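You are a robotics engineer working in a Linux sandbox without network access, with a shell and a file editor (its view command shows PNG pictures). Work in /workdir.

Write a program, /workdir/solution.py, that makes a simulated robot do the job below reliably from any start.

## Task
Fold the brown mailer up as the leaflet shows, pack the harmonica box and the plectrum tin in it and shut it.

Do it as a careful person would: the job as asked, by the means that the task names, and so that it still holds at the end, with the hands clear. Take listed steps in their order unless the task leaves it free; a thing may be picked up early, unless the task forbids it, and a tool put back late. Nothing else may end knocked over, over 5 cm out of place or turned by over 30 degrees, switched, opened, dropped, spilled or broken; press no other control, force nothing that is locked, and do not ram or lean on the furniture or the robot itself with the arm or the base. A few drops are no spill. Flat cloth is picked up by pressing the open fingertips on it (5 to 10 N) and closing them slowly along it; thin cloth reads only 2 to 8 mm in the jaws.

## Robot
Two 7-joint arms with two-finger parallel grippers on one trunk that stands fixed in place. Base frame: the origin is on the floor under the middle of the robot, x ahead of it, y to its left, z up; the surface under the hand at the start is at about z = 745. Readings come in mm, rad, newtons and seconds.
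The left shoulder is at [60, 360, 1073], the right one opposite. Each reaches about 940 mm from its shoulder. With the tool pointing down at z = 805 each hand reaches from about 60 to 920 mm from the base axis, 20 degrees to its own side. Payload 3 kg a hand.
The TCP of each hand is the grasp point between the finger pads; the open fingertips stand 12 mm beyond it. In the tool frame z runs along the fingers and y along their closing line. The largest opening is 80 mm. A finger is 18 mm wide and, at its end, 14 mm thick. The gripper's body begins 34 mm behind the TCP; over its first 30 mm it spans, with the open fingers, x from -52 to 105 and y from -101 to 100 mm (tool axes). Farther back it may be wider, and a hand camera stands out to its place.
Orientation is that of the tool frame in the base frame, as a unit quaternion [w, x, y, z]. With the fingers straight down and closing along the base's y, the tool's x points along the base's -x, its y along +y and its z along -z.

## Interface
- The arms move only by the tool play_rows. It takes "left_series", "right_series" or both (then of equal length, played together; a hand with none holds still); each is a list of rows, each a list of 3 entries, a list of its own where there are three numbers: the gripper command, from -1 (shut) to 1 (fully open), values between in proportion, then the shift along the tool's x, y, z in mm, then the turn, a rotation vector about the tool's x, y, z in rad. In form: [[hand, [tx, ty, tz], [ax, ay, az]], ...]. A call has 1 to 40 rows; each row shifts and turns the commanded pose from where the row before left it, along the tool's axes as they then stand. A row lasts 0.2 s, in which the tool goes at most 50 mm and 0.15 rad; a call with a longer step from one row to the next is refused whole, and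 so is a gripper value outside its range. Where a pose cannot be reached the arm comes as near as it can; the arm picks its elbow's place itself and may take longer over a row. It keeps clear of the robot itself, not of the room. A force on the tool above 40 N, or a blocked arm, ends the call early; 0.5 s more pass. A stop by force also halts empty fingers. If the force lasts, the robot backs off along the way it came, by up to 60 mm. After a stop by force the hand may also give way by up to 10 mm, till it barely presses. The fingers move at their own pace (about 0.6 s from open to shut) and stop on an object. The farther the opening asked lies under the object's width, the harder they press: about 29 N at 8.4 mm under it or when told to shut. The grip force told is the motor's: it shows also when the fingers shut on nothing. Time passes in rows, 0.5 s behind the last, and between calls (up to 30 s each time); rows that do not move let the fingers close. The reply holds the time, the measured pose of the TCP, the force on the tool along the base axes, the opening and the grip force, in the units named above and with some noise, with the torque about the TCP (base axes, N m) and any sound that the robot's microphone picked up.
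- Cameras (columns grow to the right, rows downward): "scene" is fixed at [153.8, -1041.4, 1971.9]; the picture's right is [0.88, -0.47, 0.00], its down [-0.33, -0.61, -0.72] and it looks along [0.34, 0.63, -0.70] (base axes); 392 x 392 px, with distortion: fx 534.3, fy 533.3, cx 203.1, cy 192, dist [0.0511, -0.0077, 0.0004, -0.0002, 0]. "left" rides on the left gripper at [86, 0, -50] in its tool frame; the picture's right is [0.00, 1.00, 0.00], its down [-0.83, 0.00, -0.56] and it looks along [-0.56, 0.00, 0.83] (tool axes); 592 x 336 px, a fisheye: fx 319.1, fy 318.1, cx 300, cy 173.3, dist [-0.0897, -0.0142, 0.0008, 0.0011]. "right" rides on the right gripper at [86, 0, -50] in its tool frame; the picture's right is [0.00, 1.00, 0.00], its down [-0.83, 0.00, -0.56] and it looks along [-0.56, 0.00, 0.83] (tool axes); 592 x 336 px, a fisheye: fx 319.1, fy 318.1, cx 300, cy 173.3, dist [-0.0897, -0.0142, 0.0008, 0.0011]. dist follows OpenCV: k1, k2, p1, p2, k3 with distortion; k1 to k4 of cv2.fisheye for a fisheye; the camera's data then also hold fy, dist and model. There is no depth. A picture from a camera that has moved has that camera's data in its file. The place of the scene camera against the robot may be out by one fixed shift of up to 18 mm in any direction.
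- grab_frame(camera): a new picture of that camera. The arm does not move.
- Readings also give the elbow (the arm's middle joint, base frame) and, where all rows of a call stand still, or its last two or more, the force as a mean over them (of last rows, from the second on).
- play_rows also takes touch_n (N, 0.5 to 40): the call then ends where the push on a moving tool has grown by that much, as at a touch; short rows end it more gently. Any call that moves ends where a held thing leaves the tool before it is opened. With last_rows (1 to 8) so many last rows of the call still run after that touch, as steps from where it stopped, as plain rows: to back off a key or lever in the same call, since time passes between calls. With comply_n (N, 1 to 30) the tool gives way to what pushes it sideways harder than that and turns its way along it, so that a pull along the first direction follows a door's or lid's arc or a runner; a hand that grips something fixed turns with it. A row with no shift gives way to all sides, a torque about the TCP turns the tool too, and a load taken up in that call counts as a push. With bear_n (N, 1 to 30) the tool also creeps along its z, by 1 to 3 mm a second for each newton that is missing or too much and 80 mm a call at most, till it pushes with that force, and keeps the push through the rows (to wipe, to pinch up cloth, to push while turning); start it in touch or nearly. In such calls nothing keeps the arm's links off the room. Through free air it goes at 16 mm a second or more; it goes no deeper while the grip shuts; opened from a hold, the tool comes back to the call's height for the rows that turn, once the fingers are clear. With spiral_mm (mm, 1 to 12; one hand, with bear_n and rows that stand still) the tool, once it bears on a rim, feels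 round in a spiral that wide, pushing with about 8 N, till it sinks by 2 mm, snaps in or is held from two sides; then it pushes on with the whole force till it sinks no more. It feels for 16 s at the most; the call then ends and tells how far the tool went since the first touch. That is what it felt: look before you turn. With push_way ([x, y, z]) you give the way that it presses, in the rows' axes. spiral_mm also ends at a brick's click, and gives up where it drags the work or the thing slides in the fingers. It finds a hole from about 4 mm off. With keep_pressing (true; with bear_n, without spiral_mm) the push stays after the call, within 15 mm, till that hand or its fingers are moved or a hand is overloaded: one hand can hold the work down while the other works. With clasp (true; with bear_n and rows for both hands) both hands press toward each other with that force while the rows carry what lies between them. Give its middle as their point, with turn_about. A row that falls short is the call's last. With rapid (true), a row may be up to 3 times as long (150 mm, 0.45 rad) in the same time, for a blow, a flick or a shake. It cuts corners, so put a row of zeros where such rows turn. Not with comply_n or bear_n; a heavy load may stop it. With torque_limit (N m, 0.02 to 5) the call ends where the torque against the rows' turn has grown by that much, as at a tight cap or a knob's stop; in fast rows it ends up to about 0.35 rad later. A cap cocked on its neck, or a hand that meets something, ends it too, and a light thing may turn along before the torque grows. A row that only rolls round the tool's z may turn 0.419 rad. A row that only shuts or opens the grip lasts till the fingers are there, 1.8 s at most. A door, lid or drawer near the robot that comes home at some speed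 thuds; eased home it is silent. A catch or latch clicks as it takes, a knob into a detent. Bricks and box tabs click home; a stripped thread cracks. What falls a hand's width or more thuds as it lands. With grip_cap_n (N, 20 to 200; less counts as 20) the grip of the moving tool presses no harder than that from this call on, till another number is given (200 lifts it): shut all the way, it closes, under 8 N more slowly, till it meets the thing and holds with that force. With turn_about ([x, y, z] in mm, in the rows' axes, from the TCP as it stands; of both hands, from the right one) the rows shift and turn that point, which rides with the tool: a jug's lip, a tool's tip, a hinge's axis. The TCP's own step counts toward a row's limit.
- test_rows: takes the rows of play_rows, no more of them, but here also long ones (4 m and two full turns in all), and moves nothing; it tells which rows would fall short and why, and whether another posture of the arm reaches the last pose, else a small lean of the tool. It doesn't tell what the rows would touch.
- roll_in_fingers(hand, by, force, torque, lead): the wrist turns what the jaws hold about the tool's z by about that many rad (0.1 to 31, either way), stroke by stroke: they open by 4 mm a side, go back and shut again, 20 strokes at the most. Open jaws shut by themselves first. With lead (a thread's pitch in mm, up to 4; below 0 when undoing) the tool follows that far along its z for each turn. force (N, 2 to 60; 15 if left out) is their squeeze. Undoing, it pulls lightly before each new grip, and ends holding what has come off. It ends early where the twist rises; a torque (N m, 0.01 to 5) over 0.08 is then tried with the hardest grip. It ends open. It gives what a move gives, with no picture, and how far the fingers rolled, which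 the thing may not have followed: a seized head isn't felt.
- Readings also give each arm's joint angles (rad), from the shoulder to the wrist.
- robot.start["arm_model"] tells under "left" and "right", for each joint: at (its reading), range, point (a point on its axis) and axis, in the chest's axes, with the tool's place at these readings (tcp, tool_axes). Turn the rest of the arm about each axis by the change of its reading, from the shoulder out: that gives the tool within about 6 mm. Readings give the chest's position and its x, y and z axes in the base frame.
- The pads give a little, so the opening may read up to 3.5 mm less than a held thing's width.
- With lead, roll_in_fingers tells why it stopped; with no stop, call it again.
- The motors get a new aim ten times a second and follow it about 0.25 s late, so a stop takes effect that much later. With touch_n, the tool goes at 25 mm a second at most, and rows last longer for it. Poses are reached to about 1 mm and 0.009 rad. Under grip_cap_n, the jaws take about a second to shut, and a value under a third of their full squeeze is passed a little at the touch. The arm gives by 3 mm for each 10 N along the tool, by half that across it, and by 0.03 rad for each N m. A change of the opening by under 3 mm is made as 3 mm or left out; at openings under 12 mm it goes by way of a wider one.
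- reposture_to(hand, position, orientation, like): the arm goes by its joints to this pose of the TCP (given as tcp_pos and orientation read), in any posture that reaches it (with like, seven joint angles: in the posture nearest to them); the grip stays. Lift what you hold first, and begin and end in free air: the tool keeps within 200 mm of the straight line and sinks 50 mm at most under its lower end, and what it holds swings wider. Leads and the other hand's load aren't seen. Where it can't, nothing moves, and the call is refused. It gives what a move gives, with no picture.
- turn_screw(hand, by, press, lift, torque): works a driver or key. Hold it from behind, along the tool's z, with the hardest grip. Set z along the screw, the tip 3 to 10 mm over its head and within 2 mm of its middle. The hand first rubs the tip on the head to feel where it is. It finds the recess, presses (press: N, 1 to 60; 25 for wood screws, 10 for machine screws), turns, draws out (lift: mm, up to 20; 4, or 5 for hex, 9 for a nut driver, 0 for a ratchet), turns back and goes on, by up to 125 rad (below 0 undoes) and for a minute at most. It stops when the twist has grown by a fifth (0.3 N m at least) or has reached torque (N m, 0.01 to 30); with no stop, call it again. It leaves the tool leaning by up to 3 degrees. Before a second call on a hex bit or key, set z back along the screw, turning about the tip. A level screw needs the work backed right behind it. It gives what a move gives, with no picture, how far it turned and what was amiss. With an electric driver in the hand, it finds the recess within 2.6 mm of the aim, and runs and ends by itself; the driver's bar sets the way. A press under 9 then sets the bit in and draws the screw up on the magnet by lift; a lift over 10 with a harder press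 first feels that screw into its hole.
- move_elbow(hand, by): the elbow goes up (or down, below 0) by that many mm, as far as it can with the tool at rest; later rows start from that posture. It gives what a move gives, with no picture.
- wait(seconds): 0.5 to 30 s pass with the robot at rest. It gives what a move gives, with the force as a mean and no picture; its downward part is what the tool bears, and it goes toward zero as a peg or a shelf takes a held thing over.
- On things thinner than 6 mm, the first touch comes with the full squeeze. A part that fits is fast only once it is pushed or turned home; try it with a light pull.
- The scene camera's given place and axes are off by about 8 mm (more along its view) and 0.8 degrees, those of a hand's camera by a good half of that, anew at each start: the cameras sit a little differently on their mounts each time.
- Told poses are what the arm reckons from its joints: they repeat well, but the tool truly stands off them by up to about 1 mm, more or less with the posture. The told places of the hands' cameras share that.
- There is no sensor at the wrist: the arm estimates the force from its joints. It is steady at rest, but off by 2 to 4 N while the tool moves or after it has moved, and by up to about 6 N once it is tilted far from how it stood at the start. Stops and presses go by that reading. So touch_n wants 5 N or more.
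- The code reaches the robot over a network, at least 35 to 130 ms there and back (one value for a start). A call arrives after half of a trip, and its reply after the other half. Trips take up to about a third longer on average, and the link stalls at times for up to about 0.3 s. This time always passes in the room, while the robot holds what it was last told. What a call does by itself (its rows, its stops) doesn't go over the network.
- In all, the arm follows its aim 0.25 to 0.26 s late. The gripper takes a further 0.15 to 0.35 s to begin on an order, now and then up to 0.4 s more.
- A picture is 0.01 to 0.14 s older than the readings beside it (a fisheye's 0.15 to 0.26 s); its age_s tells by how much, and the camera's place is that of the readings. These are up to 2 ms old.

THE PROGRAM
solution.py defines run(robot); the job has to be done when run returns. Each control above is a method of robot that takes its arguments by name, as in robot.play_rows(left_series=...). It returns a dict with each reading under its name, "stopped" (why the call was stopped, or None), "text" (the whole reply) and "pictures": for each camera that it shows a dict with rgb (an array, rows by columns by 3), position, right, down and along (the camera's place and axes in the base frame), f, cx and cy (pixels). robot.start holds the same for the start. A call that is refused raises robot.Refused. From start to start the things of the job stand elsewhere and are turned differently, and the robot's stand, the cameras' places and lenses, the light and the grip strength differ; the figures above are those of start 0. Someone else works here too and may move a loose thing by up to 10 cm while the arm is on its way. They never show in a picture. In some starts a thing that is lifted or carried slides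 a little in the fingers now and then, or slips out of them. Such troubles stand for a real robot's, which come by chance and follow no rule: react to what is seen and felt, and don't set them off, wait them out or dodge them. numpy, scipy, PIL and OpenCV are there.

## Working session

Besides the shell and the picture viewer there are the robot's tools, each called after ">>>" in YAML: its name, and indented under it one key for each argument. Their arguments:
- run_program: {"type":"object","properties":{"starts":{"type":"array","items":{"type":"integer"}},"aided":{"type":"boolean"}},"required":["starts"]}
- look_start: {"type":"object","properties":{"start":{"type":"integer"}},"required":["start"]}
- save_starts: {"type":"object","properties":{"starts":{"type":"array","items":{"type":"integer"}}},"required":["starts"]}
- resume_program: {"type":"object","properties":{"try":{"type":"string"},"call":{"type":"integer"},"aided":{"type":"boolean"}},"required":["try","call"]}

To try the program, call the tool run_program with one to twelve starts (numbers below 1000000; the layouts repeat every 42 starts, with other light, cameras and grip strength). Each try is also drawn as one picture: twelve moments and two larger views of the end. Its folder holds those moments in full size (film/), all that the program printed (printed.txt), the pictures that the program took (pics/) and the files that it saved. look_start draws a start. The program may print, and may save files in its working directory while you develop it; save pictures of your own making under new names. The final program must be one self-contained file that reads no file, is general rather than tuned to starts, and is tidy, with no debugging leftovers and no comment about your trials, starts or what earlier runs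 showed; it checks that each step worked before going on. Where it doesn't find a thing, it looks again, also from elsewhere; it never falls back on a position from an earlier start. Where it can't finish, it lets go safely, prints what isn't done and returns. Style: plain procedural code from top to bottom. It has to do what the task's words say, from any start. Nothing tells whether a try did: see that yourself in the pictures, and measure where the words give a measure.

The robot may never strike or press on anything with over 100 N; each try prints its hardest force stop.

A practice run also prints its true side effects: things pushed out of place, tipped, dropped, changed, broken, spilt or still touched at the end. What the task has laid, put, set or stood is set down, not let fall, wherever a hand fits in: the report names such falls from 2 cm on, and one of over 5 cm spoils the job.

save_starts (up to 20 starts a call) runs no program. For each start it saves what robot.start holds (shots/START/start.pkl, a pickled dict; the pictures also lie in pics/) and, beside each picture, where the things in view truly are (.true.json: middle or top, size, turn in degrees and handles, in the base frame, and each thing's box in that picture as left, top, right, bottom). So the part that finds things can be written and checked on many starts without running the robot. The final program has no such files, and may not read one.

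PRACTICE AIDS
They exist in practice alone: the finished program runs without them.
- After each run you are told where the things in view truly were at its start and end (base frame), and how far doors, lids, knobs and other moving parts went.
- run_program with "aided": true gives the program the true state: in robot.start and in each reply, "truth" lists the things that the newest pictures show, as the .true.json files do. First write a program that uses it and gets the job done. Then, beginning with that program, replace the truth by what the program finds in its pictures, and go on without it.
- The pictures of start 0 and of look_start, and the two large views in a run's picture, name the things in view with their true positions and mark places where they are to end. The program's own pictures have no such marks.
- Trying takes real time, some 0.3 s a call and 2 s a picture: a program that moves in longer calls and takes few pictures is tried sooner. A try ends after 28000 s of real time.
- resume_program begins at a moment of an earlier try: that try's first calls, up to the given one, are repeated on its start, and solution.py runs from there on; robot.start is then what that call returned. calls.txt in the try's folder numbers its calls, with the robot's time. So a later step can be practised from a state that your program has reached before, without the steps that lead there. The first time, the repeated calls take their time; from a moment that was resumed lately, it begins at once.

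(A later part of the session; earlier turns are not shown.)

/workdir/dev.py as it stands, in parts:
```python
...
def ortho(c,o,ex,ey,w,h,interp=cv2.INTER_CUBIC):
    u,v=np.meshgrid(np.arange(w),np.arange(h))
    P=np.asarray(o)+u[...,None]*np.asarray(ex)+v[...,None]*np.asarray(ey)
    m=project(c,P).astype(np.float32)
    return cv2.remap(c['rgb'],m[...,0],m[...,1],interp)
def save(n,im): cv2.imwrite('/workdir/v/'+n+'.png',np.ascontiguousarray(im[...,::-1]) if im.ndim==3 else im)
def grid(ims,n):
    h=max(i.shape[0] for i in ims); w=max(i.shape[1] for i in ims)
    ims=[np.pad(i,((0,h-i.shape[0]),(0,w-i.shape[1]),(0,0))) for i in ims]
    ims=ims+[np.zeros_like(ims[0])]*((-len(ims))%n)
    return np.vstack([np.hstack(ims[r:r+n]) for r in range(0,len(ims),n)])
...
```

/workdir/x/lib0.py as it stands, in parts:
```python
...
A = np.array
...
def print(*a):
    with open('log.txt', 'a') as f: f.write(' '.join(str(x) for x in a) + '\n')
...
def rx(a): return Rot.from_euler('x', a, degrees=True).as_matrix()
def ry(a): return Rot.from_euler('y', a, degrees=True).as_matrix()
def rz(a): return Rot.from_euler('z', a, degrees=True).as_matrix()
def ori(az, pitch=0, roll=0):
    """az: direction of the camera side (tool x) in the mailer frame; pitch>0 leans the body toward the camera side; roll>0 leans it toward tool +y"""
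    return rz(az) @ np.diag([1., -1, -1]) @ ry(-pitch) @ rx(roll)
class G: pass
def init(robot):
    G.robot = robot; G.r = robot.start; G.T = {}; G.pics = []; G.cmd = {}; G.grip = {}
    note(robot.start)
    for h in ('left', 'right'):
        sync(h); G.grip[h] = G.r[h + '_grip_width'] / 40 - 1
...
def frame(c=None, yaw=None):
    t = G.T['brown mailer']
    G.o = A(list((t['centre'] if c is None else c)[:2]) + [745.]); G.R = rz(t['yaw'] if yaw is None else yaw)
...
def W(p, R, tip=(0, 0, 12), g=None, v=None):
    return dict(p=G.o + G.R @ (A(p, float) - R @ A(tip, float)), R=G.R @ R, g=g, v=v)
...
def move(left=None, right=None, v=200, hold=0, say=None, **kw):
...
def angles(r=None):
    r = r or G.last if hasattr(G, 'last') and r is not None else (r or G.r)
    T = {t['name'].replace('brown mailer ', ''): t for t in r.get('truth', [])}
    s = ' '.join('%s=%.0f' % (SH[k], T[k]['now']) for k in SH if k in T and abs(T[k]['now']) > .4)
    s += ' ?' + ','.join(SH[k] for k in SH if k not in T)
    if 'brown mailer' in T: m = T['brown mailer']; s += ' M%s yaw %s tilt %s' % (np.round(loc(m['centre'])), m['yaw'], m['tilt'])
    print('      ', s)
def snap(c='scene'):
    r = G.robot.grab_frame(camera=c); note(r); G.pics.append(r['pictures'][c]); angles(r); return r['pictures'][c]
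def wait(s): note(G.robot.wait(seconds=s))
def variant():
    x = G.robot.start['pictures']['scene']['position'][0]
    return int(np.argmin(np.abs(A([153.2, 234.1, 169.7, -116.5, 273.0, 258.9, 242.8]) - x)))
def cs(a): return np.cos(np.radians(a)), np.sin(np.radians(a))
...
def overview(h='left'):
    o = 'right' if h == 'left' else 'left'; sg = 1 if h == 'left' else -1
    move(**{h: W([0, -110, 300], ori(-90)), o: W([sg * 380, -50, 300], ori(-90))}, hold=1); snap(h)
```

```bash
cd /workdir; head -5 runs/015_start156/calls.txt | cut -c1-300; ls runs/015_start156/film; python3 - <<'E'
import pickle,numpy as np
s=pickle.load(open('shots/30/start.pkl','rb'))
print(s['arm_model'])
import cv2
a=cv2.imread('runs/015_start156/film.png')[600:1000,120:520]; b=cv2.imread('runs/015_start114/film.png')[600:1000,120:520]; c=cv2.imread('runs/015_start198/film.png')[600:1000,120:520]
cv2.imwrite('v/a.png',np.hstack([a,b,c]))
E
```

```text
1 2.4 s play_rows
2 2.4 s grab_frame
3 6.4 s play_rows
4 8.2 s play_rows
5 10.2 s play_rows
00_0s.png
01_0s.png
02_6s.png
03_6s.png
04_13s.png
05_13s.png
06_18s.png
07_18s.png
08_24s.png
09_24s.png
10_26s.png
11_26s.png
{'left': {'at': [0.09495, -0.08308, 0.04835, 2.29581, 0.00314, 0.92869, 0.13806], 'range': [[-2.86234, 2.86234], [-1.72788, 1.72788], [-2.86234, 2.86234], [0.10472, 3.03687], [-2.86234, 2.86234], [-0.57596, 3.12414], [-3.64774, 2.07694]], 'point': [[60.0, 360.0, 0.0], [60.0, 360.0, 0.0], [33.9, 362.5, 314.9], [115.3, 350.7, 321.7], [468.7, 300.5, 157.9], [468.7, 300.5, 157.9], [555.8, 288.3, 50.9]], 'axis': [[0.0, 0.0, -1.0], [0.0948, 0.9955, 0.0], [0.0826, -0.0079, -0.9966], [0.1426, 0.9898, 0.004], [-0.7931, 0.1118, 0.5988], [0.1407, 0.9901, 0.0015], [-0.0004, -0.0014, 1.0]], 'slides': [False, False, False, False, False, False, False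], 'tcp': [555.9, 288.4, -49.1], 'tool_axes': [[-1.0, 0.0031, -0.0004], [0.0031, 1.0, 0.0014], [0.0004, 0.0014, -1.0]]}, 'right': {'at': [0.08151, -0.00524, 0.04625, 2.31535, 0.0, 0.83305, 0.12793], 'range': [[-2.86234, 2.86234], [-1.72788, 1.72788], [-2.86234, 2.86234], [0.10472, 3.03687], [-2.86234, 2.86234], [-0.57596, 3.12414], [-3.64774, 2.07694]], 'point': [[60.0, -360.0, 0.0], [60.0, -360.0, 0.0], [58.4, -360.1, 316.0], [140.2, -349.6, 316.4], [476.8, -306.4, 118.7], [476.8, -306.4, 118.7], [563.9, -295.2, 11.5]], 'axis': [[0.0, 0.0, 1.0], [-0.0815, 0.9967, 0.0], [-0.0052, -0.0004, 1.0], [-0.1275, 0.9918, -0.0002], [0.7329, 0.0941, -0.6738], [-0.1275, 0.9918, -0.0002], [-0.0015, -0.0004, -1.0]], 'slides': [False, False, False, False, False, False, False], 'tcp': [563.7, -295.3, -88.5], 'tool_axes': [[-1.0, 0.0001, 0.0015], [0.0001, 1.0, -0.0004], [-0.0015, -0.0004, -1.0]]}}
```

View /workdir/v/a.png

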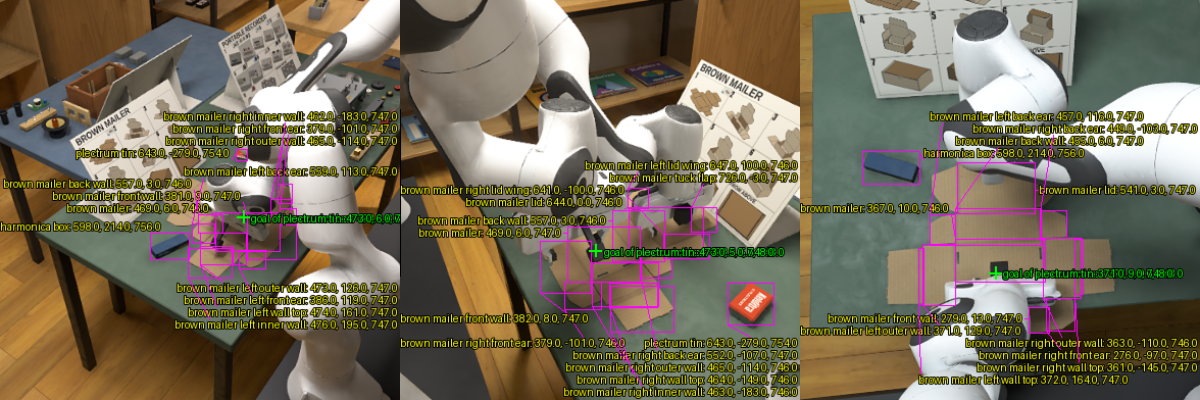

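```bash
cd /workdir
cat > t1.py <<'E'
from dev import *
import glob
ims=[]
for n in range(42):
    s=pickle.load(open(f'shots/{n}/start.pkl','rb')); c=s['pictures']['scene']
    im=ortho(c,[1100,700,745],[0,-8,0],[-8,0,0],175,140).copy()
    for x in (0,200,400,600): cv2.line(im,(0,(1100-x)//8),(6,(1100-x)//8),(255,255,0),1)
    cv2.putText(im,str(n),(2,12),0,.4,(255,255,255))
    ims.append(im)
save('a',grid(ims,7))
E
python3 t1.py
```

```text
(no output)
```

View /workdir/v/a.png

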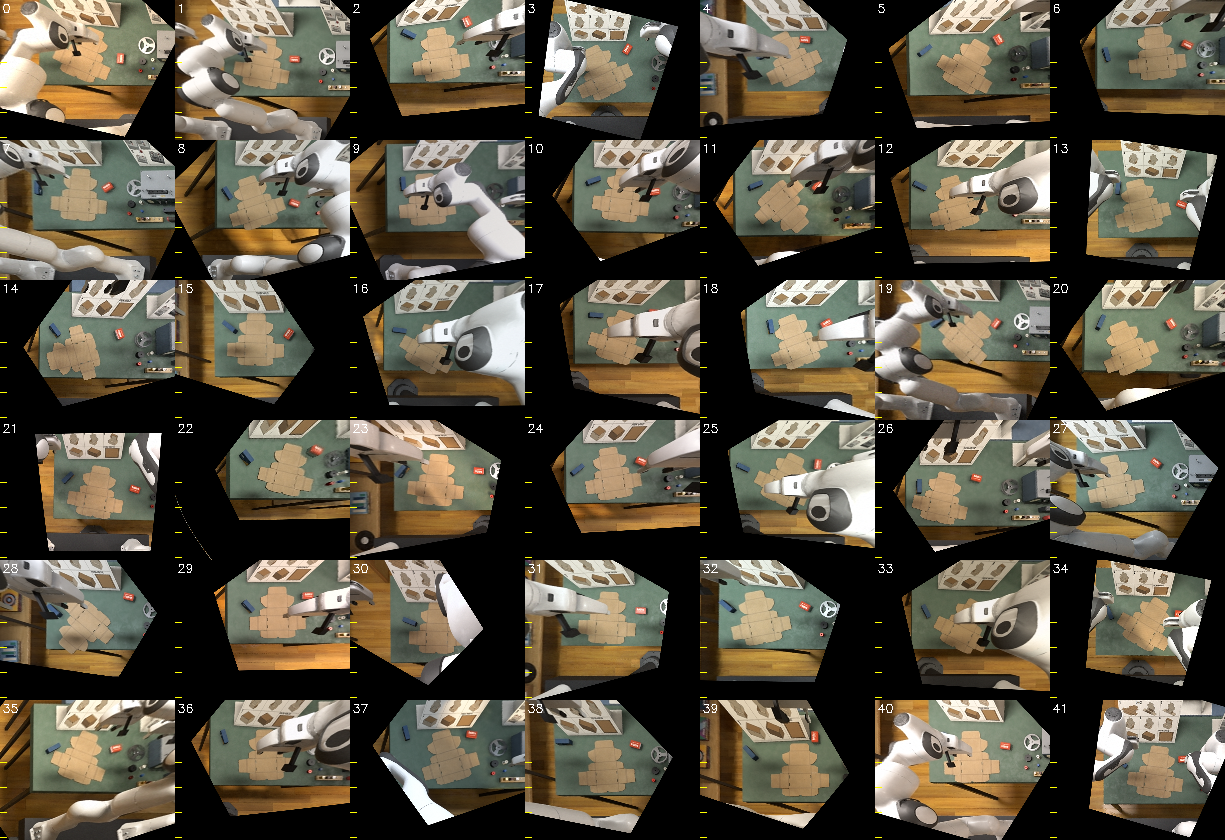

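```bash
cd /workdir
cat >> x/lib0.py <<'E'
def pull(x):
    d = G.T['brown mailer']['centre'][0] - x; H = ori(-90)
    move([W([-185, 72, 60], H, g=20), W([-185, 72, 6], H)], [W([185, 72, 60], H, g=20), W([185, 72, 6], H)], hold=1)
    move(W([-185, 72, .5], H), W([185, 72, .5], H), v=12)
    y = 60.5 - d
    move([W([-185, y, .5], H, v=70), W([-185, y + 8, 2], H), W([-185, y + 8, 70], H)], [W([185, y, .5], H, v=70), W([185, y + 8, 2], H), W([185, y + 8, 70], H)]); frame()
def press(h, pts, R, d=4.5, z=3, g=None, say='hold', **other):
    x, y = pts[-1][:2]
    move(**{h: [W(p, R, g=g) for p in pts] + [W([x, y, z + 7], R, g=g)]}, **other, hold=1); move(**{h: W([x, y, z - d], R)}, v=11, say=say)
E
cat > x/e3.py <<'E'
def backwall(top):
    H = ori(-90)
    def side(t, x=60, dz=0, v=None):
        c, s = cs(t); return W([x, 56.5 + 191 * c, 191 * s + 10.5 * c + dz], rx(t * .5) @ ori(-90, 0, -42), (0, -40, 12), g=80, v=v)
    move([W([0, -105, 70], H, g=50), W([0, -105, 8], H), W([0, -105, -13], H, v=40)], [W([200, 200, 120], H), side(0, 90, 40), side(0, 90, 6)], hold=1, say='seesaw'); angles()
    move(right=[side(0, 84, v=20), side(0, 60, v=50)], say='under'); angles()
    H = ori(-90, 15)
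    move([W([0, -105, 8], ori(-90), v=50), W([0, -105, 30], ori(-90))]); angles()
    press('left', [[-10, 10, 30]], H, g=80)
    for ts in ((5, 10, 20), (30, 45, 60)):
        move(right=[side(t, v=120) for t in ts], hold=1, say='up'); angles()
    move(right=[side(45), side(28), side(25, 100), side(25, 110, 40)], hold=1); angles()
    def far(t, r=229, v=None):
        c, s = cs(t); lean = np.interp(t, [25, 80, 170], [15, 0, -35])
        return W([30, 56.5 + r * c, 1.5 + r * s], ori(0, 0, -lean), (0, -40, 0), g=80, v=v)
    move(W([-10, 10, 60], H))
    press('left', [[-180, 10, 60]], ori(180, 20), g=70, right=[W([150, 260, 190], ori(0)), far(40, 270), far(24, 250)])
    move(right=far(24, 231), v=50); angles()
    for ts in ((35, 50, 65), (80, 95, 110), (125, 140, 155), (top,)):
        move(right=[far(t, v=150) for t in ts], hold=1, say='to %d' % ts[-1]); angles()
    move(right=[far(t) for t in (150, 130, 110, 90, 70)] + [far(70, 300)], hold=1); angles()
def frontwall():
    def F(t, g, r=42, x=-50, p=0, off=0, v=None):
        c, s = cs(t); return W([x, -56.5 - r * c - off * s, 1.5 + r * s - off * c], rx(90 - t) @ ori(180, p), g=g, v=v)
    press('right', [[150, 20, 120], [55, 15, 60]], ori(0, 15), g=50, left=[W([-120, -170, 100], ori(180, 0, -20)), F(35, 60, 100, off=50), F(35, 60, 60, off=30)])
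    move([F(35, 60, off=20), F(40, 60, off=0), F(50, 60, off=-15), F(55, 60, off=-27)], v=60, say='lift F'); angles()
    move([F(55, 40, off=-17), F(55, 20, off=-7), F(55, 0)], v=60, hold=4, say='grip'); angles()
    move(right=[W([55, 15, 60], ori(0, 15)), W([250, -30, 120], ori(0, 15))])
    move([F(t, 0) for t in (70, 90, 110, 128)], v=100, hold=1, say='over'); angles()
    move([F(t, 0) for t in (110, 90, 70)], v=100, say='back'); angles()
    move(F(70, 20), hold=3); angles()
    move([F(80, 20), F(90, 20, 36, -62, 20, -6), F(90, 0, 36, -62, 20)], v=80, hold=4, say='regrip'); angles()
    return F
def frontear():
    R = ori(0, 15)
    def I(x, y, z=31, g=50, v=None): return W([x, y, z], R, (0, -25, 12), g=g, v=v)
    move(right=[I(140, -95, 100), I(118, -92)])
    move(right=[I(118, -60), I(112, -40), I(98, -30), I(80, -30), I(60, -33)], v=70, hold=1, say='ear'); angles()
    move(right=I(60, -30, g=2), hold=5, say='pinch'); angles()
    move(right=[I(60, -30, g=70)], hold=3); angles()
    move(right=[I(60, -30, 90, g=70), I(200, -30, 120, g=70)]); angles()
def roll():
    P = G.cmd['left']
    def tilt(a, v=None):
        c = G.o + G.R @ A([-88, 0, 0.]); Q = G.R @ ry(-a) @ G.R.T
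        return dict(p=c + Q @ (P[0] - c) + [0, 0, a * .6], R=Q @ P[1], g=None, v=v)
    def O(t, r=119, dz=0, v=None):
        c, s = cs(t); return W([88 + r * c, -15, r * s + 10 * c + dz], ori(-90, 0, -np.interp(t, [0, 45, 90], [41, 38, 20])), (0, -40, 12), g=80, v=v)
    move(tilt(6, 40), [O(0, 150, 60), O(0, 150, 6)], hold=1, say='tilt'); angles()
    move(right=[O(0, 144, v=20), O(0, v=50)], say='under')
    move(tilt(0, 40), say='untilt'); angles()
    for ts in ((10, 20, 35), (50, 70, 85)):
        move(right=[O(t, v=100) for t in ts], hold=1, say='up'); angles()
    move(right=[O(60), O(40), O(38, 150)], hold=1); angles()
    g = 42
    def I(x, z, lean, v=None): return W([x, -10, z], ori(-90, 0, -lean), (0, g / 2 + 13.2, 12), g=g, v=v)
    def arc(t): c, s = cs(t); return I(88 + 130 * c + 4, 1.5 + 130 * s - 20, 25)
    move(right=[I(205, 130, 25), I(200, 66, 25)])
    move(right=[arc(t) for t in (42, 55, 70, 85, 92)], v=80, hold=1, say='outer'); angles()
    def over(f, r=43): c, s = cs(f); return I(85 - r * s + 2 * c, 66 + r * c + 2 * s, np.interp(f, [0, 90], [25, 10]))
    for fs in ((15, 30, 45), (60, 75, 90)):
        move(right=[over(f) for f in fs], v=60, hold=1, say='over'); angles()
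    def C(z, g, x=None, v=None): return W([89.5 - g / 2 + 1 if x is None else x, -10, z], ori(-90), g=g, v=v)
    move(right=[C(52, 42), C(40, 42)], v=40, hold=1, say='down'); angles()
    move(right=[C(25, 42)], v=40, hold=1, say='down'); angles()
    move(right=[C(25, 34), C(25, 26), C(25, 18)], v=20, hold=2, say='close'); angles()
    move(right=[C(25, 12, 84.8), C(25, 0, 84.8)], v=20, hold=5, say='pinch'); angles()
    move(right=C(25, 30, 84.8), hold=3); angles()
    move(right=[C(100, 30, 84.8), W([200, 0, 150], ori(-90))]); angles()
    move(dict(p=P[0], R=P[1], g=30, v=None), hold=4); angles()
def run(robot):
    init(robot); frame(); V = variant(); print('variant', V)
    overview()
    if V == 4:
        pull(302); backwall(170)
        move([W([-180, 10, 80], ori(180, 20)), W([-60, -60, 80], ori(180, 20)), W([-60, -60, 20], ori(180, 20)), W([-60, 0, 10], ori(180, 20), v=50)], hold=5, say='push lid'); angles()
        move(W([-60, -60, 20], ori(180, 20), v=50), hold=2); angles()
    if V == 1:
        pull(322)
        press('left', [[-100, 20, 60], [0, 10, 40]], ori(180, 20), g=50)
        for a in (-30, -60, -90):
            def arc(a): c, s = cs(a); return W([60, -56.5 - 48 * c + 2 * s, 1.5 + 48 * s + 2 * c], ori(0, 0, 20 - a * .4), (0, -14, 12), g=2)
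            move(right=[arc(50), arc(10)] + [arc(b) for b in np.linspace(0, a, 4)], v=100, hold=1, say='to %d' % a); angles()
            move(right=[arc(b) for b in np.linspace(a, 10, 4)], v=100, hold=1); angles()
    if V == 0:
        pull(322); frontwall(); frontear(); roll()
E
./mk x/lib0.py x/e3.py; python3 -m py_compile solution.py
```

```text
(no output)
```

>>> run_program:
  starts: [30,72,198]
  aided: true

```text
start 30: the program ran to its end; ended at 94 s after 37 calls; force stops 0; side effects: none; picture: runs/016_start30/film.png
truly, at the start (base frame, mm): brown mailer middle [469.0, 6.0, 746.0], turned -92.0 degrees; harmonica box middle [598.0, 214.0, 756.0], turned -112.0 degrees; brown mailer inside top [473.0, 6.0, 748.0], turned -92.0 degrees; plectrum tin middle [643.0, -279.0, 754.0], turned -165.0 degrees; reel table middle [465.0, -420.0, 752.0], turned -90.0 degrees; brown mailer right inner wall middle [462.0, -183.0, 746.0], turned to 0.0 degrees (shut 90.0, open 0.0); empty reel middle [590.0, -452.0, 750.0], turned -90.0 degrees; brown mailer right wall top middle [463.0, -149.0, 746.0], turned to -0.0 degrees (shut 90.0, open 0.0); brown mailer left inner wall middle [475.0, 195.0, 746.0], turned to 0.0 degrees (shut 90.0, open 0.0); brown mailer right back ear middle [552.0, -107.0, 746.0], turned to 0.0 degrees (shut 90.0, open 0.0); reel nut middle [390.0, -405.0, 752.0], turned -90.0 degrees; brown mailer left wall top middle [474.0, 161.0, 746.0], turned to 0.0 degrees (shut 90.0, open 0.0); brown mailer right outer wall middle [465.0, -114.0, 746.0], turned to -0.0 degrees (shut 90.0, open 0.0); brown mailer right lid wing middle [640.0, -100.0, 746.0], turned to 0.0 degrees (shut 90.0, open 0.0); guide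 roller middle [475.0, -500.0, 754.0], turned -90.0 degrees; brown mailer left back ear middle [559.0, 113.0, 746.0], turned to 0.0 degrees (shut 90.0, open 0.0)
truly, at the end (base frame, mm): brown mailer middle [251.0, 22.0, 746.0], turned -69.0 degrees; harmonica box middle [598.0, 214.0, 756.0], turned -112.0 degrees; brown mailer inside top [254.0, 24.0, 748.0], turned -69.0 degrees; plectrum tin middle [643.0, -279.0, 754.0], turned -165.0 degrees; brown mailer back wall middle [333.0, 54.0, 747.0], turned to -0.3 degrees (shut 90.0, open 0.0); brown mailer left back ear middle [292.0, 156.0, 747.0], turned to 0.3 degrees (shut 90.0, open 0.0); brown mailer left outer wall middle [207.0, 134.0, 746.0], turned to 0.1 degrees (shut 90.0, open 0.0); brown mailer left wall top middle [195.0, 167.0, 746.0], turned to 0.3 degrees (shut 90.0, open 0.0); brown mailer front wall middle [169.0, -10.0, 746.0], turned to -0.1 degrees (shut 90.0, open 0.0); brown mailer left front ear middle [130.0, 93.0, 746.0], turned to -0.0 degrees (shut 90.0, open 0.0); brown mailer lid middle [413.0, 85.0, 747.0], turned to 0.1 degrees (shut 90.0, open 0.0); brown mailer left inner wall middle [182.0, 198.0, 747.0], turned to 0.4 degrees (shut 90.0, open 0.0); brown mailer left lid wing middle [377.0, 179.0, 747.0], turned to 0.1 degrees (shut 90.0, open 0.0); brown mailer right inner wall middle [319.0, -154.0, 747.0], turned to 0.1 degrees (shut 90.0, open 0.0); brown mailer right back ear middle [371.0, -49.0, 747.0], turned to 0.4 degrees (shut 90.0, open 0.0); brown mailer right wall top middle [306.0, -122.0, 747.0], turned to 0.0 degrees (shut 90.0, open 0.0)
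truly, parts that move: brown mailer right inner wall turns from 90 (shut) to 0 (open) degrees: 0 at the start, 0 to 0.1 on the way, 0.1 at the end; brown mailer right wall top turns from 90 (shut) to 0 (open) degrees: -0 at the start, -0 to -0 on the way, 0 at the end; brown mailer left inner wall turns from 90 (shut) to 0 (open) degrees: 0 at the start, 0 to 0.4 on the way, 0.4 at the end; brown mailer right back ear turns from 90 (shut) to 0 (open) degrees: 0 at the start, 0 to 0.4 on the way, 0.4 at the end; brown mailer left wall top turns from 90 (shut) to 0 (open) degrees: 0 at the start, 0 to 0.3 on the way, 0.3 at the end; brown mailer right outer wall turns from 90 (shut) to 0 (open) degrees: -0 at the start, -0 to 0.1 on the way, 0 at the end; brown mailer right lid wing turns from 90 (shut) to 0 (open) degrees: 0 at the start, 0 to 0.4 on the way, 0.4 at the end; brown mailer left back ear turns from 90 (shut) to 0 (open) degrees: 0 at the start, 0 to 0.3 on the way, 0.3 at the end

start 72: the program ran to its end; ended at 22 s after 13 calls; force stops 0; side effects: band mailer is still touched; picture: runs/016_start72/film.png
truly, at the start (base frame, mm): brown mailer middle [469.0, 6.0, 746.0], turned -92.0 degrees; harmonica box middle [598.0, 214.0, 756.0], turned -112.0 degrees; brown mailer inside top [473.0, 6.0, 748.0], turned -92.0 degrees; plectrum tin middle [643.0, -279.0, 754.0], turned -165.0 degrees; brown mailer left lid wing middle [647.0, 100.0, 746.0], turned to 0.0 degrees (shut 90.0, open 0.0); brown mailer right inner wall middle [462.0, -183.0, 746.0], turned to 0.0 degrees (shut 90.0, open 0.0); brown mailer left back ear middle [559.0, 113.0, 746.0], turned to 0.0 degrees (shut 90.0, open 0.0); brown mailer right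 back ear middle [552.0, -107.0, 746.0], turned to 0.0 degrees (shut 90.0, open 0.0); brown mailer right wall top middle [463.0, -149.0, 746.0], turned to -0.0 degrees (shut 90.0, open 0.0); brown mailer right lid wing middle [640.0, -100.0, 746.0], turned to 0.0 degrees (shut 90.0, open 0.0); brown mailer right outer wall middle [465.0, -114.0, 746.0], turned to -0.0 degrees (shut 90.0, open 0.0); brown mailer left inner wall middle [475.0, 195.0, 746.0], turned to 0.0 degrees (shut 90.0, open 0.0); reel table middle [465.0, -420.0, 752.0], turned -90.0 degrees; leaflet middle [850.0, 29.0, 878.0], turned -91.0 degrees; brown mailer left wall top middle [474.0, 161.0, 746.0], turned to 0.0 degrees (shut 90.0, open 0.0); empty reel middle [590.0, -452.0, 750.0], turned -90.0 degrees
truly, at the end (base frame, mm): brown mailer middle [322.0, 10.0, 746.0], turned -92.0 degrees; harmonica box middle [598.0, 214.0, 756.0], turned -112.0 degrees; brown mailer inside top [326.0, 10.0, 748.0], turned -92.0 degrees; plectrum tin middle [643.0, -279.0, 754.0], turned -165.0 degrees; brown mailer right front ear middle [231.0, -97.0, 746.0], turned to 0.0 degrees (shut 90.0, open 0.0); brown mailer back wall middle [410.0, 7.0, 746.0], turned to -0.0 degrees (shut 90.0, open 0.0); brown mailer right outer wall middle [318.0, -110.0, 747.0], turned to 0.0 degrees (shut 90.0, open 0.0); brown mailer front wall middle [234.0, 13.0, 746.0], turned to -0.0 degrees (shut 90.0, open 0.0); brown mailer right wall top middle [317.0, -144.0, 747.0], turned to 0.0 degrees (shut 90.0, open 0.0); brown mailer left outer wall middle [325.0, 130.0, 747.0], turned to 0.0 degrees (shut 90.0, open 0.0); brown mailer left back ear middle [412.0, 117.0, 747.0], turned to 0.0 degrees (shut 90.0,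 open 0.0); brown mailer right inner wall middle [315.0, -179.0, 747.0], turned to 0.0 degrees (shut 90.0, open 0.0); brown mailer right back ear middle [405.0, -102.0, 747.0], turned to 0.0 degrees (shut 90.0, open 0.0); brown mailer left front ear middle [239.0, 123.0, 746.0], turned to 0.0 degrees (shut 90.0, open 0.0); brown mailer left wall top middle [327.0, 165.0, 747.0], turned to -0.0 degrees (shut 90.0, open 0.0); brown mailer lid middle [496.0, 5.0, 746.0], turned to 0.0 degrees (shut 90.0, open 0.0)
truly, parts that move: brown mailer left lid wing turns from 90 (shut) to 0 (open) degrees: 0 at the start, 0 to 0 on the way, 0 at the end; brown mailer right inner wall turns from 90 (shut) to 0 (open) degrees: 0 at the start, 0 to 0 on the way, 0 at the end; brown mailer left back ear turns from 90 (shut) to 0 (open) degrees: 0 at the start, 0 to 0 on the way, 0 at the end; brown mailer right back ear turns from 90 (shut) to 0 (open) degrees: 0 at the start, 0 to 0 on the way, 0 at the end; brown mailer right wall top turns from 90 (shut) to 0 (open) degrees: -0 at the start, -0 to -0 on the way, 0 at the end; brown mailer right lid wing turns from 90 (shut) to 0 (open) degrees: 0 at the start, 0 to 0 on the way, 0 at the end; brown mailer right outer wall turns from 90 (shut) to 0 (open) degrees: -0 at the start, -0 to -0 on the way, 0 at the end; brown mailer left inner wall turns from 90 (shut) to 0 (open) degrees: 0 at the start, 0 to 0.1 on the way, 0.1 at the end

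start 198: the program ran to its end; ended at 55 s after 24 calls; force stops 0; side effects: none; picture: runs/016_start198/film.png
truly, at the start (base frame, mm): brown mailer middle [469.0, 6.0, 746.0], turned -92.0 degrees; harmonica box middle [598.0, 214.0, 756.0], turned -112.0 degrees; brown mailer inside top [473.0, 6.0, 748.0], turned -92.0 degrees; plectrum tin middle [643.0, -279.0, 754.0], turned -165.0 degrees; brown mailer right inner wall middle [462.0, -183.0, 746.0], turned to 0.0 degrees (shut 90.0, open 0.0); brown mailer left lid wing middle [647.0, 100.0, 746.0], turned to 0.0 degrees (shut 90.0, open 0.0); brown mailer right wall top middle [463.0, -149.0, 746.0], turned to -0.0 degrees (shut 90.0, open 0.0); brown mailer left back ear middle [559.0, 113.0, 746.0], turned to 0.0 degrees (shut 90.0, open 0.0); brown mailer right outer wall middle [465.0, -114.0, 746.0], turned to -0.0 degrees (shut 90.0, open 0.0); brown mailer left inner wall middle [475.0, 195.0, 746.0], turned to 0.0 degrees (shut 90.0, open 0.0); reel nut middle [390.0, -405.0, 752.0], turned -90.0 degrees; brown mailer left wall top middle [474.0, 161.0, 746.0], turned to 0.0 degrees (shut 90.0, open 0.0); reel table middle [465.0, -420.0, 752.0], turned -90.0 degrees; brown mailer right front ear middle [378.0, -101.0, 746.0], turned to -0.0 degrees (shut 90.0, open 0.0); brown mailer left outer wall middle [473.0, 126.0, 746.0], turned to -0.0 degrees (shut 90.0, open 0.0); brown mailer right back ear middle [552.0, -107.0, 746.0], turned to 0.0 degrees (shut 90.0, open 0.0)
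truly, at the end (base frame, mm): brown mailer middle [299.0, 12.0, 747.0], turned -93.0 degrees; harmonica box middle [598.0, 214.0, 756.0], turned -112.0 degrees; brown mailer inside top [303.0, 12.0, 748.0], turned -93.0 degrees; plectrum tin middle [643.0, -279.0, 754.0], turned -165.0 degrees; brown mailer left front ear middle [218.0, 126.0, 746.0], turned to 0.0 degrees (shut 90.0, open 0.0); brown mailer front wall middle [212.0, 16.0, 746.0], turned to -0.9 degrees (shut 90.0, open 0.0); brown mailer left outer wall middle [305.0, 132.0, 747.0], turned to 0.0 degrees (shut 90.0, open 0.0); brown mailer left wall top middle [306.0, 167.0, 747.0], turned to -0.2 degrees (shut 90.0, open 0.0); brown mailer left inner wall middle [308.0, 201.0, 747.0], turned to 0.2 degrees (shut 90.0, open 0.0); brown mailer left back ear middle [389.0, 118.0, 758.0], turned to 0.0 degrees (shut 90.0, open 0.0); brown mailer back wall middle [385.0, 8.0, 758.0], turned to 21.5 degrees (shut 90.0, open 0.0); brown mailer right front ear middle [207.0, -94.0, 746.0], turned to 0.0 degrees (shut 90.0, open 0.0); brown mailer right outer wall middle [293.0, -108.0, 747.0], turned to 0.0 degrees (shut 90.0, open 0.0); brown mailer right back ear middle [378.0, -102.0, 758.0], turned to 0.0 degrees (shut 90.0, open 0.0); brown mailer right wall top middle [292.0, -143.0, 747.0], turned to -0.0 degrees (shut 90.0, open 0.0); brown mailer left lid wing middle [470.0, 104.0, 790.0], turned to 0.0 degrees (shut 90.0, open 0.0)
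truly, parts that move: brown mailer right inner wall turns from 90 (shut) to 0 (open) degrees: 0 at the start, 0 to 0 on the way, 0 at the end; brown mailer left lid wing turns from 90 (shut) to 0 (open) degrees: 0 at the start, 0 to 0 on the way, 0 at the end; brown mailer right wall top turns from 90 (shut) to 0 (open) degrees: -0 at the start, -0 to -0 on the way, -0 at the end; brown mailer left back ear turns from 90 (shut) to 0 (open) degrees: 0 at the start, 0 to 0 on the way, 0 at the end; brown mailer right outer wall turns from 90 (shut) to 0 (open) degrees: -0 at the start, -0 to -0 on the way, 0 at the end; brown mailer left inner wall turns from 90 (shut) to 0 (open) degrees: 0 at the start, 0 to 0.2 on the way, 0.2 at the end; brown mailer left wall top turns from 90 (shut) to 0 (open) degrees: 0 at the start, -0.2 to 0 on the way, -0.2 at the end; brown mailer right front ear turns from 90 (shut) to 0 (open) degrees: -0 at the start, -0 to -0 on the way, 0 at the end
```

```bash
cd /workdir; ./lg
```

```text
== /workdir/runs/016_start198
variant 4 >> M[0. 0. 1.] yaw -92.0
 14.6 seesaw | l tip[-0.5 -104.9 -13.7] err[-0.4 0. -0.7] F[-1.3 -0.3 0.9] w49.9 | r tip[60. 248.2 43.3] err[-0.2 0.7 0. ] F[2. 0.3 0.7] w79.7 >> F=-1 B=-1 M[0. -2. 6.] yaw -92.0 tilt 12
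 16.3 under | r tip[30. 248.2 37.1] err[-0.2 0.7 -0.2] F[2.4 0.5 1.9] w79.7 >> F=-1 B=-1 M[0. -2. 6.] yaw -92.0 tilt 12 >> F=-1 B=-1 M[0. -1. 4.] yaw -92.0 tilt 6
 21.1 hold | l tip[-10.2 10.4 4.6] err[-0.2 0.4 6.1] F[-4.4 0.2 21.8] w79.9
 22.7 up | r tip[29.9 232.4 100.9] err[-0.3 1.1 -0.6] F[2.5 1.4 0.4] w79.7 >> F=-1 B=19 L=11 T=0 M[1. -1. 1.] yaw -92.0
 25.1 up | r tip[30. 140.2 193.8] err[-0.3 1.5 -0.1] F[2.8 2.7 1.6] w79.7 >> F=-1 B=57 L=11 T=1 M[1. -1. 1.] yaw -92.0 >> F=-1 B=21 T=1 M[1. -1. 1.] yaw -92.0
 34.7 hold | l tip[-179.6 9.8 5.6] err[0.4 -0.2 7.1] F[3.5 0.9 24.9] w69.8 >> F=-1 B=21 T=1 M[0. -3. 2.] yaw -93.0
 37.6 to 65 | r tip[30.4 113.4 199.3] err[0.4 0.9 -0.6] F[0.3 0.2 -0.2] w79.7 >> F=-1 B=22 T=1 M[0. -4. 2.] yaw -93.0
 39.8 to 110 | r tip[31. -57.2 197. ] err[1. 1.3 0.1] F[0.6 0.7 1.2] w79.7 >> F=-1 B=22 M[0. -4. 2.] yaw -93.0
 42.4 to 155 | r tip[30.3 -179.6 67.8] err[0.3 0.5 -0.5] F[1.3 0.6 0.7] w79.7 >> F=-1 B=22 M[0. -4. 2.] yaw -93.0
 !! ["right hand out of reach, approached as far as the arm can: row 3 (row 3: the arm would meet the robot's body; "]
 43.6 to 170 | r tip[30.1 -188.2 29.2] err[0. 0. 0.] F[1.8 -0.2 0.9] w79.7 >> F=-1 B=22 M[0. -4. 2.] yaw -93.0 >> F=-1 B=22 T=1 M[0. -3. 2.] yaw -93.0
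 52.1 push lid | l tip[-61. -0.1 9. ] err[-1. -0.1 -1. ] F[-1.1 -1.7 1.3] w69.8 >> F=-1 B=22 M[0. -3. 2.] yaw -93.0 >> F=-1 B=22 M[0. -3. 2.] yaw -93.0


== /workdir/runs/016_start30
variant 0 >> M[0. 0. 1.] yaw -92.0
 !! ['left hand out of reach, approached as far as the arm can: row 8 (row 8: joint 4 at its end (1 is at the should']
 29.4 hold | r tip[57.3 15.5 4.9] err[2.3 0.5 6.4] F[4.8 3. 18.2] w50.3
 !! ["left hand out of reach, approached as far as the arm can: row 9 (row 9: the arm would meet the robot's body; s"]
 31.8 lift F | l tip[-76.5 -96.4 31.1] err[0. 0. 0.] F[-1.3 3.1 -1.7] w59.7 >> M[-2. -1. 1.] yaw -91.0
 34.4 grip | l tip[-49.6 -81. 35.5] err[0.3 -0.4 -0.3] F[-1.4 3.8 -2.2] w0.0 >> M[-2. -1. 1.] yaw -91.0
 !! ['right hand out of reach, approached as far as the arm can: row 7 (row 7: joint 4 at its end (1 is at the shoul']
 40.5 over | l tip[-49.7 -31.1 34.6] err[0.2 -0.4 -0.1] F[0.1 2.6 1.4] w0.0 >> M[-2. -1. 2.] yaw -91.0
 42.9 back | l tip[-49.9 -71.2 40.2] err[-0. -0.3 -0.7] F[-1.2 1.9 -0.1] w0.0 >> M[-2. -1. 2.] yaw -91.0 >> M[-2. -1. 2.] yaw -91.0
 47.9 regrip | l tip[-62.3 -56.6 36.8] err[-0.4 -0.1 -0.7] F[-1.4 1.8 2.8] w0.0 >> M[-2. -1. 2.] yaw -91.0
 !! ['right hand out of reach, approached as far as the arm can: row 1 (row 1: joint 4 at its end (1 is at the shoul']
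 !! ['right hand out of reach, approached as far as the arm can: row 13 (row 13: the arm would meet the other arm; s']
 51.9 ear | r tip[112.8 -65.7 30.1] err[0. 0. 0.] F[-1.2 0.5 -0.7] w50.4 >> M[-2. -1. 2.] yaw -91.0
 !! ['right hand out of reach, approached as far as the arm can: row 2 (row 2: the arm would meet the other arm; sho']
 54.5 pinch | r tip[86.2 -60.1 30.6] err[0. 0. 0.] F[-0.2 0.3 -0.5] w2.2 >> M[-2. -1. 2.] yaw -91.0
 !! ['right hand out of reach, approached as far as the arm can: row 1 (row 1: the arm would meet the other arm; sho'] >> M[-2. -1. 2.] yaw -91.0
 !! ['right hand out of reach, approached as far as the arm can: row 1 (row 1: the arm would meet the other arm; sho'] >> M[-2. -1. 2.] yaw -91.0
 !! ['right hand out of reach, approached as far as the arm can: row 12 (row 12: joint 4 at its end (1 is at the sho']
 60.2 tilt | l tip[-66.1 -56.2 42.9] err[0. 0. 0.] F[-0.2 3. 2.4] w0.0 | r tip[203.7 -16.8 94.2] err[0. 0. 0.] F[-2.5 -0.7 -0.5] w79.6 >> M[-2. -1. 2.] yaw -91.0
 64.4 under | r tip[177. -15. 37.] err[0.2 0. 0.8] F[-1.3 -0.3 1. ] w79.4
 65.6 untilt | l tip[-62.3 -56.8 37.2] err[-0.3 -0.4 -0.3] F[-1.1 1.3 1. ] w0.0 >> M[-8. -71. 1.] yaw -69.0
 67.6 up | r tip[154.4 -15. 102.1] err[0.2 -0.1 0.7] F[-1.5 -0.4 -1. ] w79.6 >> M[-8. -71. 1.] yaw -69.0
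 69.8 up | r tip[61.1 -15.2 135.4] err[-0.1 -0.2 1. ] F[-1.3 -0.2 -0.6] w79.6 >> M[-8. -71. 1.] yaw -69.0 >> M[-8. -71. 1.] yaw -69.0
 !! ['right hand out of reach, approached as far as the arm can: row 1 (row 1: joint 4 at its end (1 is at the shoul']
 77.5 outer | r tip[118.4 -10.4 97.2] err[0. -0.4 0.3] F[-0.2 0.7 -1. ] w41.5 >> M[-8. -71. 1.] yaw -69.0
 78.9 over | r tip[88.3 -9.9 87.6] err[-0.3 0.1 0.1] F[-1.6 -0.5 -0.9] w41.5 >> M[-8. -71. 1.] yaw -69.0
 81.5 over | r tip[75.5 -10. 62.3] err[-0.2 -0.1 0.2] F[-0.8 0.6 1.6] w41.5 >> M[-8. -71. 1.] yaw -69.0
 83.6 down | r tip[69.6 -9.7 39.9] err[0.1 0.3 -0.1] F[0. -0.7 0. ] w41.5 >> M[-8. -71. 1.] yaw -69.0
 84.8 down | r tip[68.9 -9.9 25.1] err[-0.5 0.1 0.1] F[-1.3 0.4 -0.5] w41.5 >> M[-8. -71. 1.] yaw -69.0
 86.4 close | r tip[81. -10.1 25.2] err[-0.5 -0.2 0.2] F[-0.7 0.8 -1.3] w18.2 >> M[-8. -71. 1.] yaw -69.0
 88.6 pinch | r tip[84.8 -10. 25.1] err[0. -0. 0.1] F[-0.9 1.6 0.8] w0.0 >> M[-8. -71. 1.] yaw -69.0 >> M[-8. -71. 1.] yaw -69.0 >> M[-8. -71. 1.] yaw -69.0 >> M[-8. -71. 1.] yaw -69.0


== /workdir/runs/016_start72
variant 1 >> M[0. 0. 1.] yaw -92.0
 16.0 hold | l tip[-0.6 10.4 5.6] err[-0.6 0.4 7.1] F[-3.7 -3.9 24.5] w50.3
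 !! ['right hand out of reach, approached as far as the arm can: row 10 (row 10: the arm would meet the other arm; s']
 18.5 to -30 | r tip[87. -62.8 46.8] err[0. 0. 0.] F[-0.6 0.7 1.7] w1.6 >> M[0. 0. 1.] yaw -92.0
 !! ['right hand out of reach, approached as far as the arm can: row 1 (row 1: the arm would meet the other arm; sho'] >> M[0. 0. 1.] yaw -92.0
 !! ['right hand out of reach, approached as far as the arm can: row 1 (row 1: the arm would meet the other arm; sho']
 20.0 to -60 | r tip[87.1 -63. 46.9] err[0. 0. 0.] F[-0.7 0.7 1.2] w1.6 >> M[0. 0. 1.] yaw -92.0
 !! ['right hand out of reach, approached as far as the arm can: row 1 (row 1: the arm would meet the other arm; sho'] >> M[0. 0. 1.] yaw -92.0
 !! ['right hand out of reach, approached as far as the arm can: row 1 (row 1: the arm would meet the other arm; sho']
 21.5 to -90 | r tip[87.1 -63. 46.9] err[0. 0. 0.] F[-0.9 0.9 1.5] w1.6 >> M[0. 0. 1.] yaw -92.0
 !! ['right hand out of reach, approached as far as the arm can: row 1 (row 1: the arm would meet the other arm; sho'] >> M[0. 0. 1.] yaw -92.0
```

```bash
cd /workdir
cat >> x/lib0.py <<'E'
def rows_to(h, ws, step=5):
    p, R = G.cmd[h]; rows = []
    for w, n in ws:
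        rv = Rot.from_matrix(R.T @ w['R']).as_rotvec()
        for i in range(n):
            Ri = R @ Rot.from_rotvec(rv * i / n).as_matrix()
            rows.append([float(G.grip[h]), (Ri.T @ (w['p'] - p) / n).tolist(), (rv / n).tolist()])
        p, R = w['p'], w['R']
    return rows
E
cat > x/e4.py <<'E'
import re
def run(robot):
    init(robot); G.o = A([500, 0, 745.]); G.R = rz(-90); out = []
    first = True
    for name, RL in (('L180', ori(180)), ('L180p25', ori(180, 25)), ('L-90', ori(-90))):
        move([W([-250, 0, 150], RL), W([-60, 0, 100], RL)], W([330, 0, 100], ori(-90)), hold=1)
        print(name, G.r['left_joint angles'], G.r['left_elbow'])
        for rn, RR in (('R0', ori(0)), ('R0p25', ori(0, 25)), ('R0p50', ori(0, 50)), ('R-90', ori(-90)), ('R-90r-30', ori(-90, 0, -30)), ('R-45', ori(-45))):
            s = ''
            for y, z in ((0, 100), (-60, 100), (-120, 100), (60, 100), (120, 100), (0, 160), (0, 220)):
                r = robot.test_rows(right_series=rows_to('right', [(W([330, y, z], RR), 1), (W([-50, y, z], RR), 38)]))
                if first: print(r); first = False
                t = r['text']; m = re.search(r'[rR]ows? (\d+)', t)
                s += ' (%d,%d):%s' % (y, z, (330 - (int(m.group(1)) - 1) * 10 + 60) if m else '-') + ('' if 'other arm' in t else '?')
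                out.append((name, rn, y, z, t))
            print('  ', rn, s)
    move([W([-250, 0, 150], ori(180)), W([-60, 0, 100], ori(180))], W([330, 0, 100], ori(0)), hold=1)
    r = move(right=W([0, 0, 100], ori(0)), v=100, say='real'); print(r['text'])
    pickle.dump(out, open('out.pkl', 'wb'))
E
./mk x/lib0.py x/e4.py; python3 -m py_compile solution.py
```

```text
(no output)
```

>>> run_program:
  starts: [198]

```text
start 198: the program ran to its end; ended at 30 s after 131 calls; force stops 0; side effects: none; picture: runs/017_start198/film.png
truly, at the start (base frame, mm): brown mailer middle [469.0, 6.0, 746.0], turned -92.0 degrees; harmonica box middle [598.0, 214.0, 756.0], turned -112.0 degrees; brown mailer inside top [473.0, 6.0, 748.0], turned -92.0 degrees; plectrum tin middle [643.0, -279.0, 754.0], turned -165.0 degrees; brown mailer right inner wall middle [462.0, -183.0, 746.0], turned to 0.0 degrees (shut 90.0, open 0.0); brown mailer left lid wing middle [647.0, 100.0, 746.0], turned to 0.0 degrees (shut 90.0, open 0.0); brown mailer right wall top middle [463.0, -149.0, 746.0], turned to -0.0 degrees (shut 90.0, open 0.0); brown mailer left back ear middle [559.0, 113.0, 746.0], turned to 0.0 degrees (shut 90.0, open 0.0); brown mailer right outer wall middle [465.0, -114.0, 746.0], turned to -0.0 degrees (shut 90.0, open 0.0); brown mailer left inner wall middle [475.0, 195.0, 746.0], turned to 0.0 degrees (shut 90.0, open 0.0); reel nut middle [390.0, -405.0, 752.0], turned -90.0 degrees; brown mailer left wall top middle [474.0, 161.0, 746.0], turned to 0.0 degrees (shut 90.0, open 0.0); reel table middle [465.0, -420.0, 752.0], turned -90.0 degrees; brown mailer right front ear middle [378.0, -101.0, 746.0], turned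 to -0.0 degrees (shut 90.0, open 0.0); brown mailer left outer wall middle [473.0, 126.0, 746.0], turned to -0.0 degrees (shut 90.0, open 0.0); brown mailer right back ear middle [552.0, -107.0, 746.0], turned to 0.0 degrees (shut 90.0, open 0.0)
truly, at the end (base frame, mm): brown mailer middle [469.0, 6.0, 746.0], turned -92.0 degrees; harmonica box middle [598.0, 214.0, 756.0], turned -112.0 degrees; brown mailer inside top [473.0, 6.0, 748.0], turned -92.0 degrees; plectrum tin middle [643.0, -279.0, 754.0], turned -165.0 degrees; brown mailer left outer wall middle [473.0, 126.0, 746.0], turned to -0.0 degrees (shut 90.0, open 0.0); brown mailer back wall middle [557.0, 3.0, 746.0], turned to -0.0 degrees (shut 90.0, open 0.0); brown mailer left back ear middle [559.0, 113.0, 746.0], turned to 0.0 degrees (shut 90.0, open 0.0); brown mailer right outer wall middle [465.0, -114.0, 746.0], turned to -0.0 degrees (shut 90.0, open 0.0); brown mailer right back ear middle [552.0, -107.0, 746.0], turned to 0.0 degrees (shut 90.0, open 0.0); brown mailer left wall top middle [474.0, 161.0, 746.0], turned to 0.0 degrees (shut 90.0, open 0.0); brown mailer right wall top middle [463.0, -149.0, 746.0], turned to -0.0 degrees (shut 90.0, open 0.0); brown mailer left front ear middle [386.0, 119.0, 746.0], turned to -0.0 degrees (shut 90.0, open 0.0); brown mailer front wall middle [381.0, 9.0, 746.0], turned to 0.0 degrees (shut 90.0, open 0.0); brown mailer left inner wall middle [475.0, 195.0, 746.0], turned to 0.0 degrees (shut 90.0, open 0.0); brown mailer right front ear middle [378.0, -101.0, 746.0], turned to -0.0 degrees (shut 90.0, open 0.0); brown mailer right inner wall middle [462.0, -183.0, 746.0], turned to 0.0 degrees (shut 90.0, open 0.0)
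truly, parts that move: brown mailer right inner wall turns from 90 (shut) to 0 (open) degrees: 0 at the start, 0 to 0 on the way, 0 at the end; brown mailer left lid wing turns from 90 (shut) to 0 (open) degrees: 0 at the start, 0 to 0 on the way, 0 at the end; brown mailer right wall top turns from 90 (shut) to 0 (open) degrees: -0 at the start, -0 to -0 on the way, -0 at the end; brown mailer left back ear turns from 90 (shut) to 0 (open) degrees: 0 at the start, 0 to 0 on the way, 0 at the end; brown mailer right outer wall turns from 90 (shut) to 0 (open) degrees: -0 at the start, -0 to -0 on the way, -0 at the end; brown mailer left inner wall turns from 90 (shut) to 0 (open) degrees: 0 at the start, 0 to 0 on the way, 0 at the end; brown mailer left wall top turns from 90 (shut) to 0 (open) degrees: 0 at the start, 0 to 0 on the way, 0 at the end; brown mailer right front ear turns from 90 (shut) to 0 (open) degrees: -0 at the start, -0 to -0 on the way, -0 at the end
```

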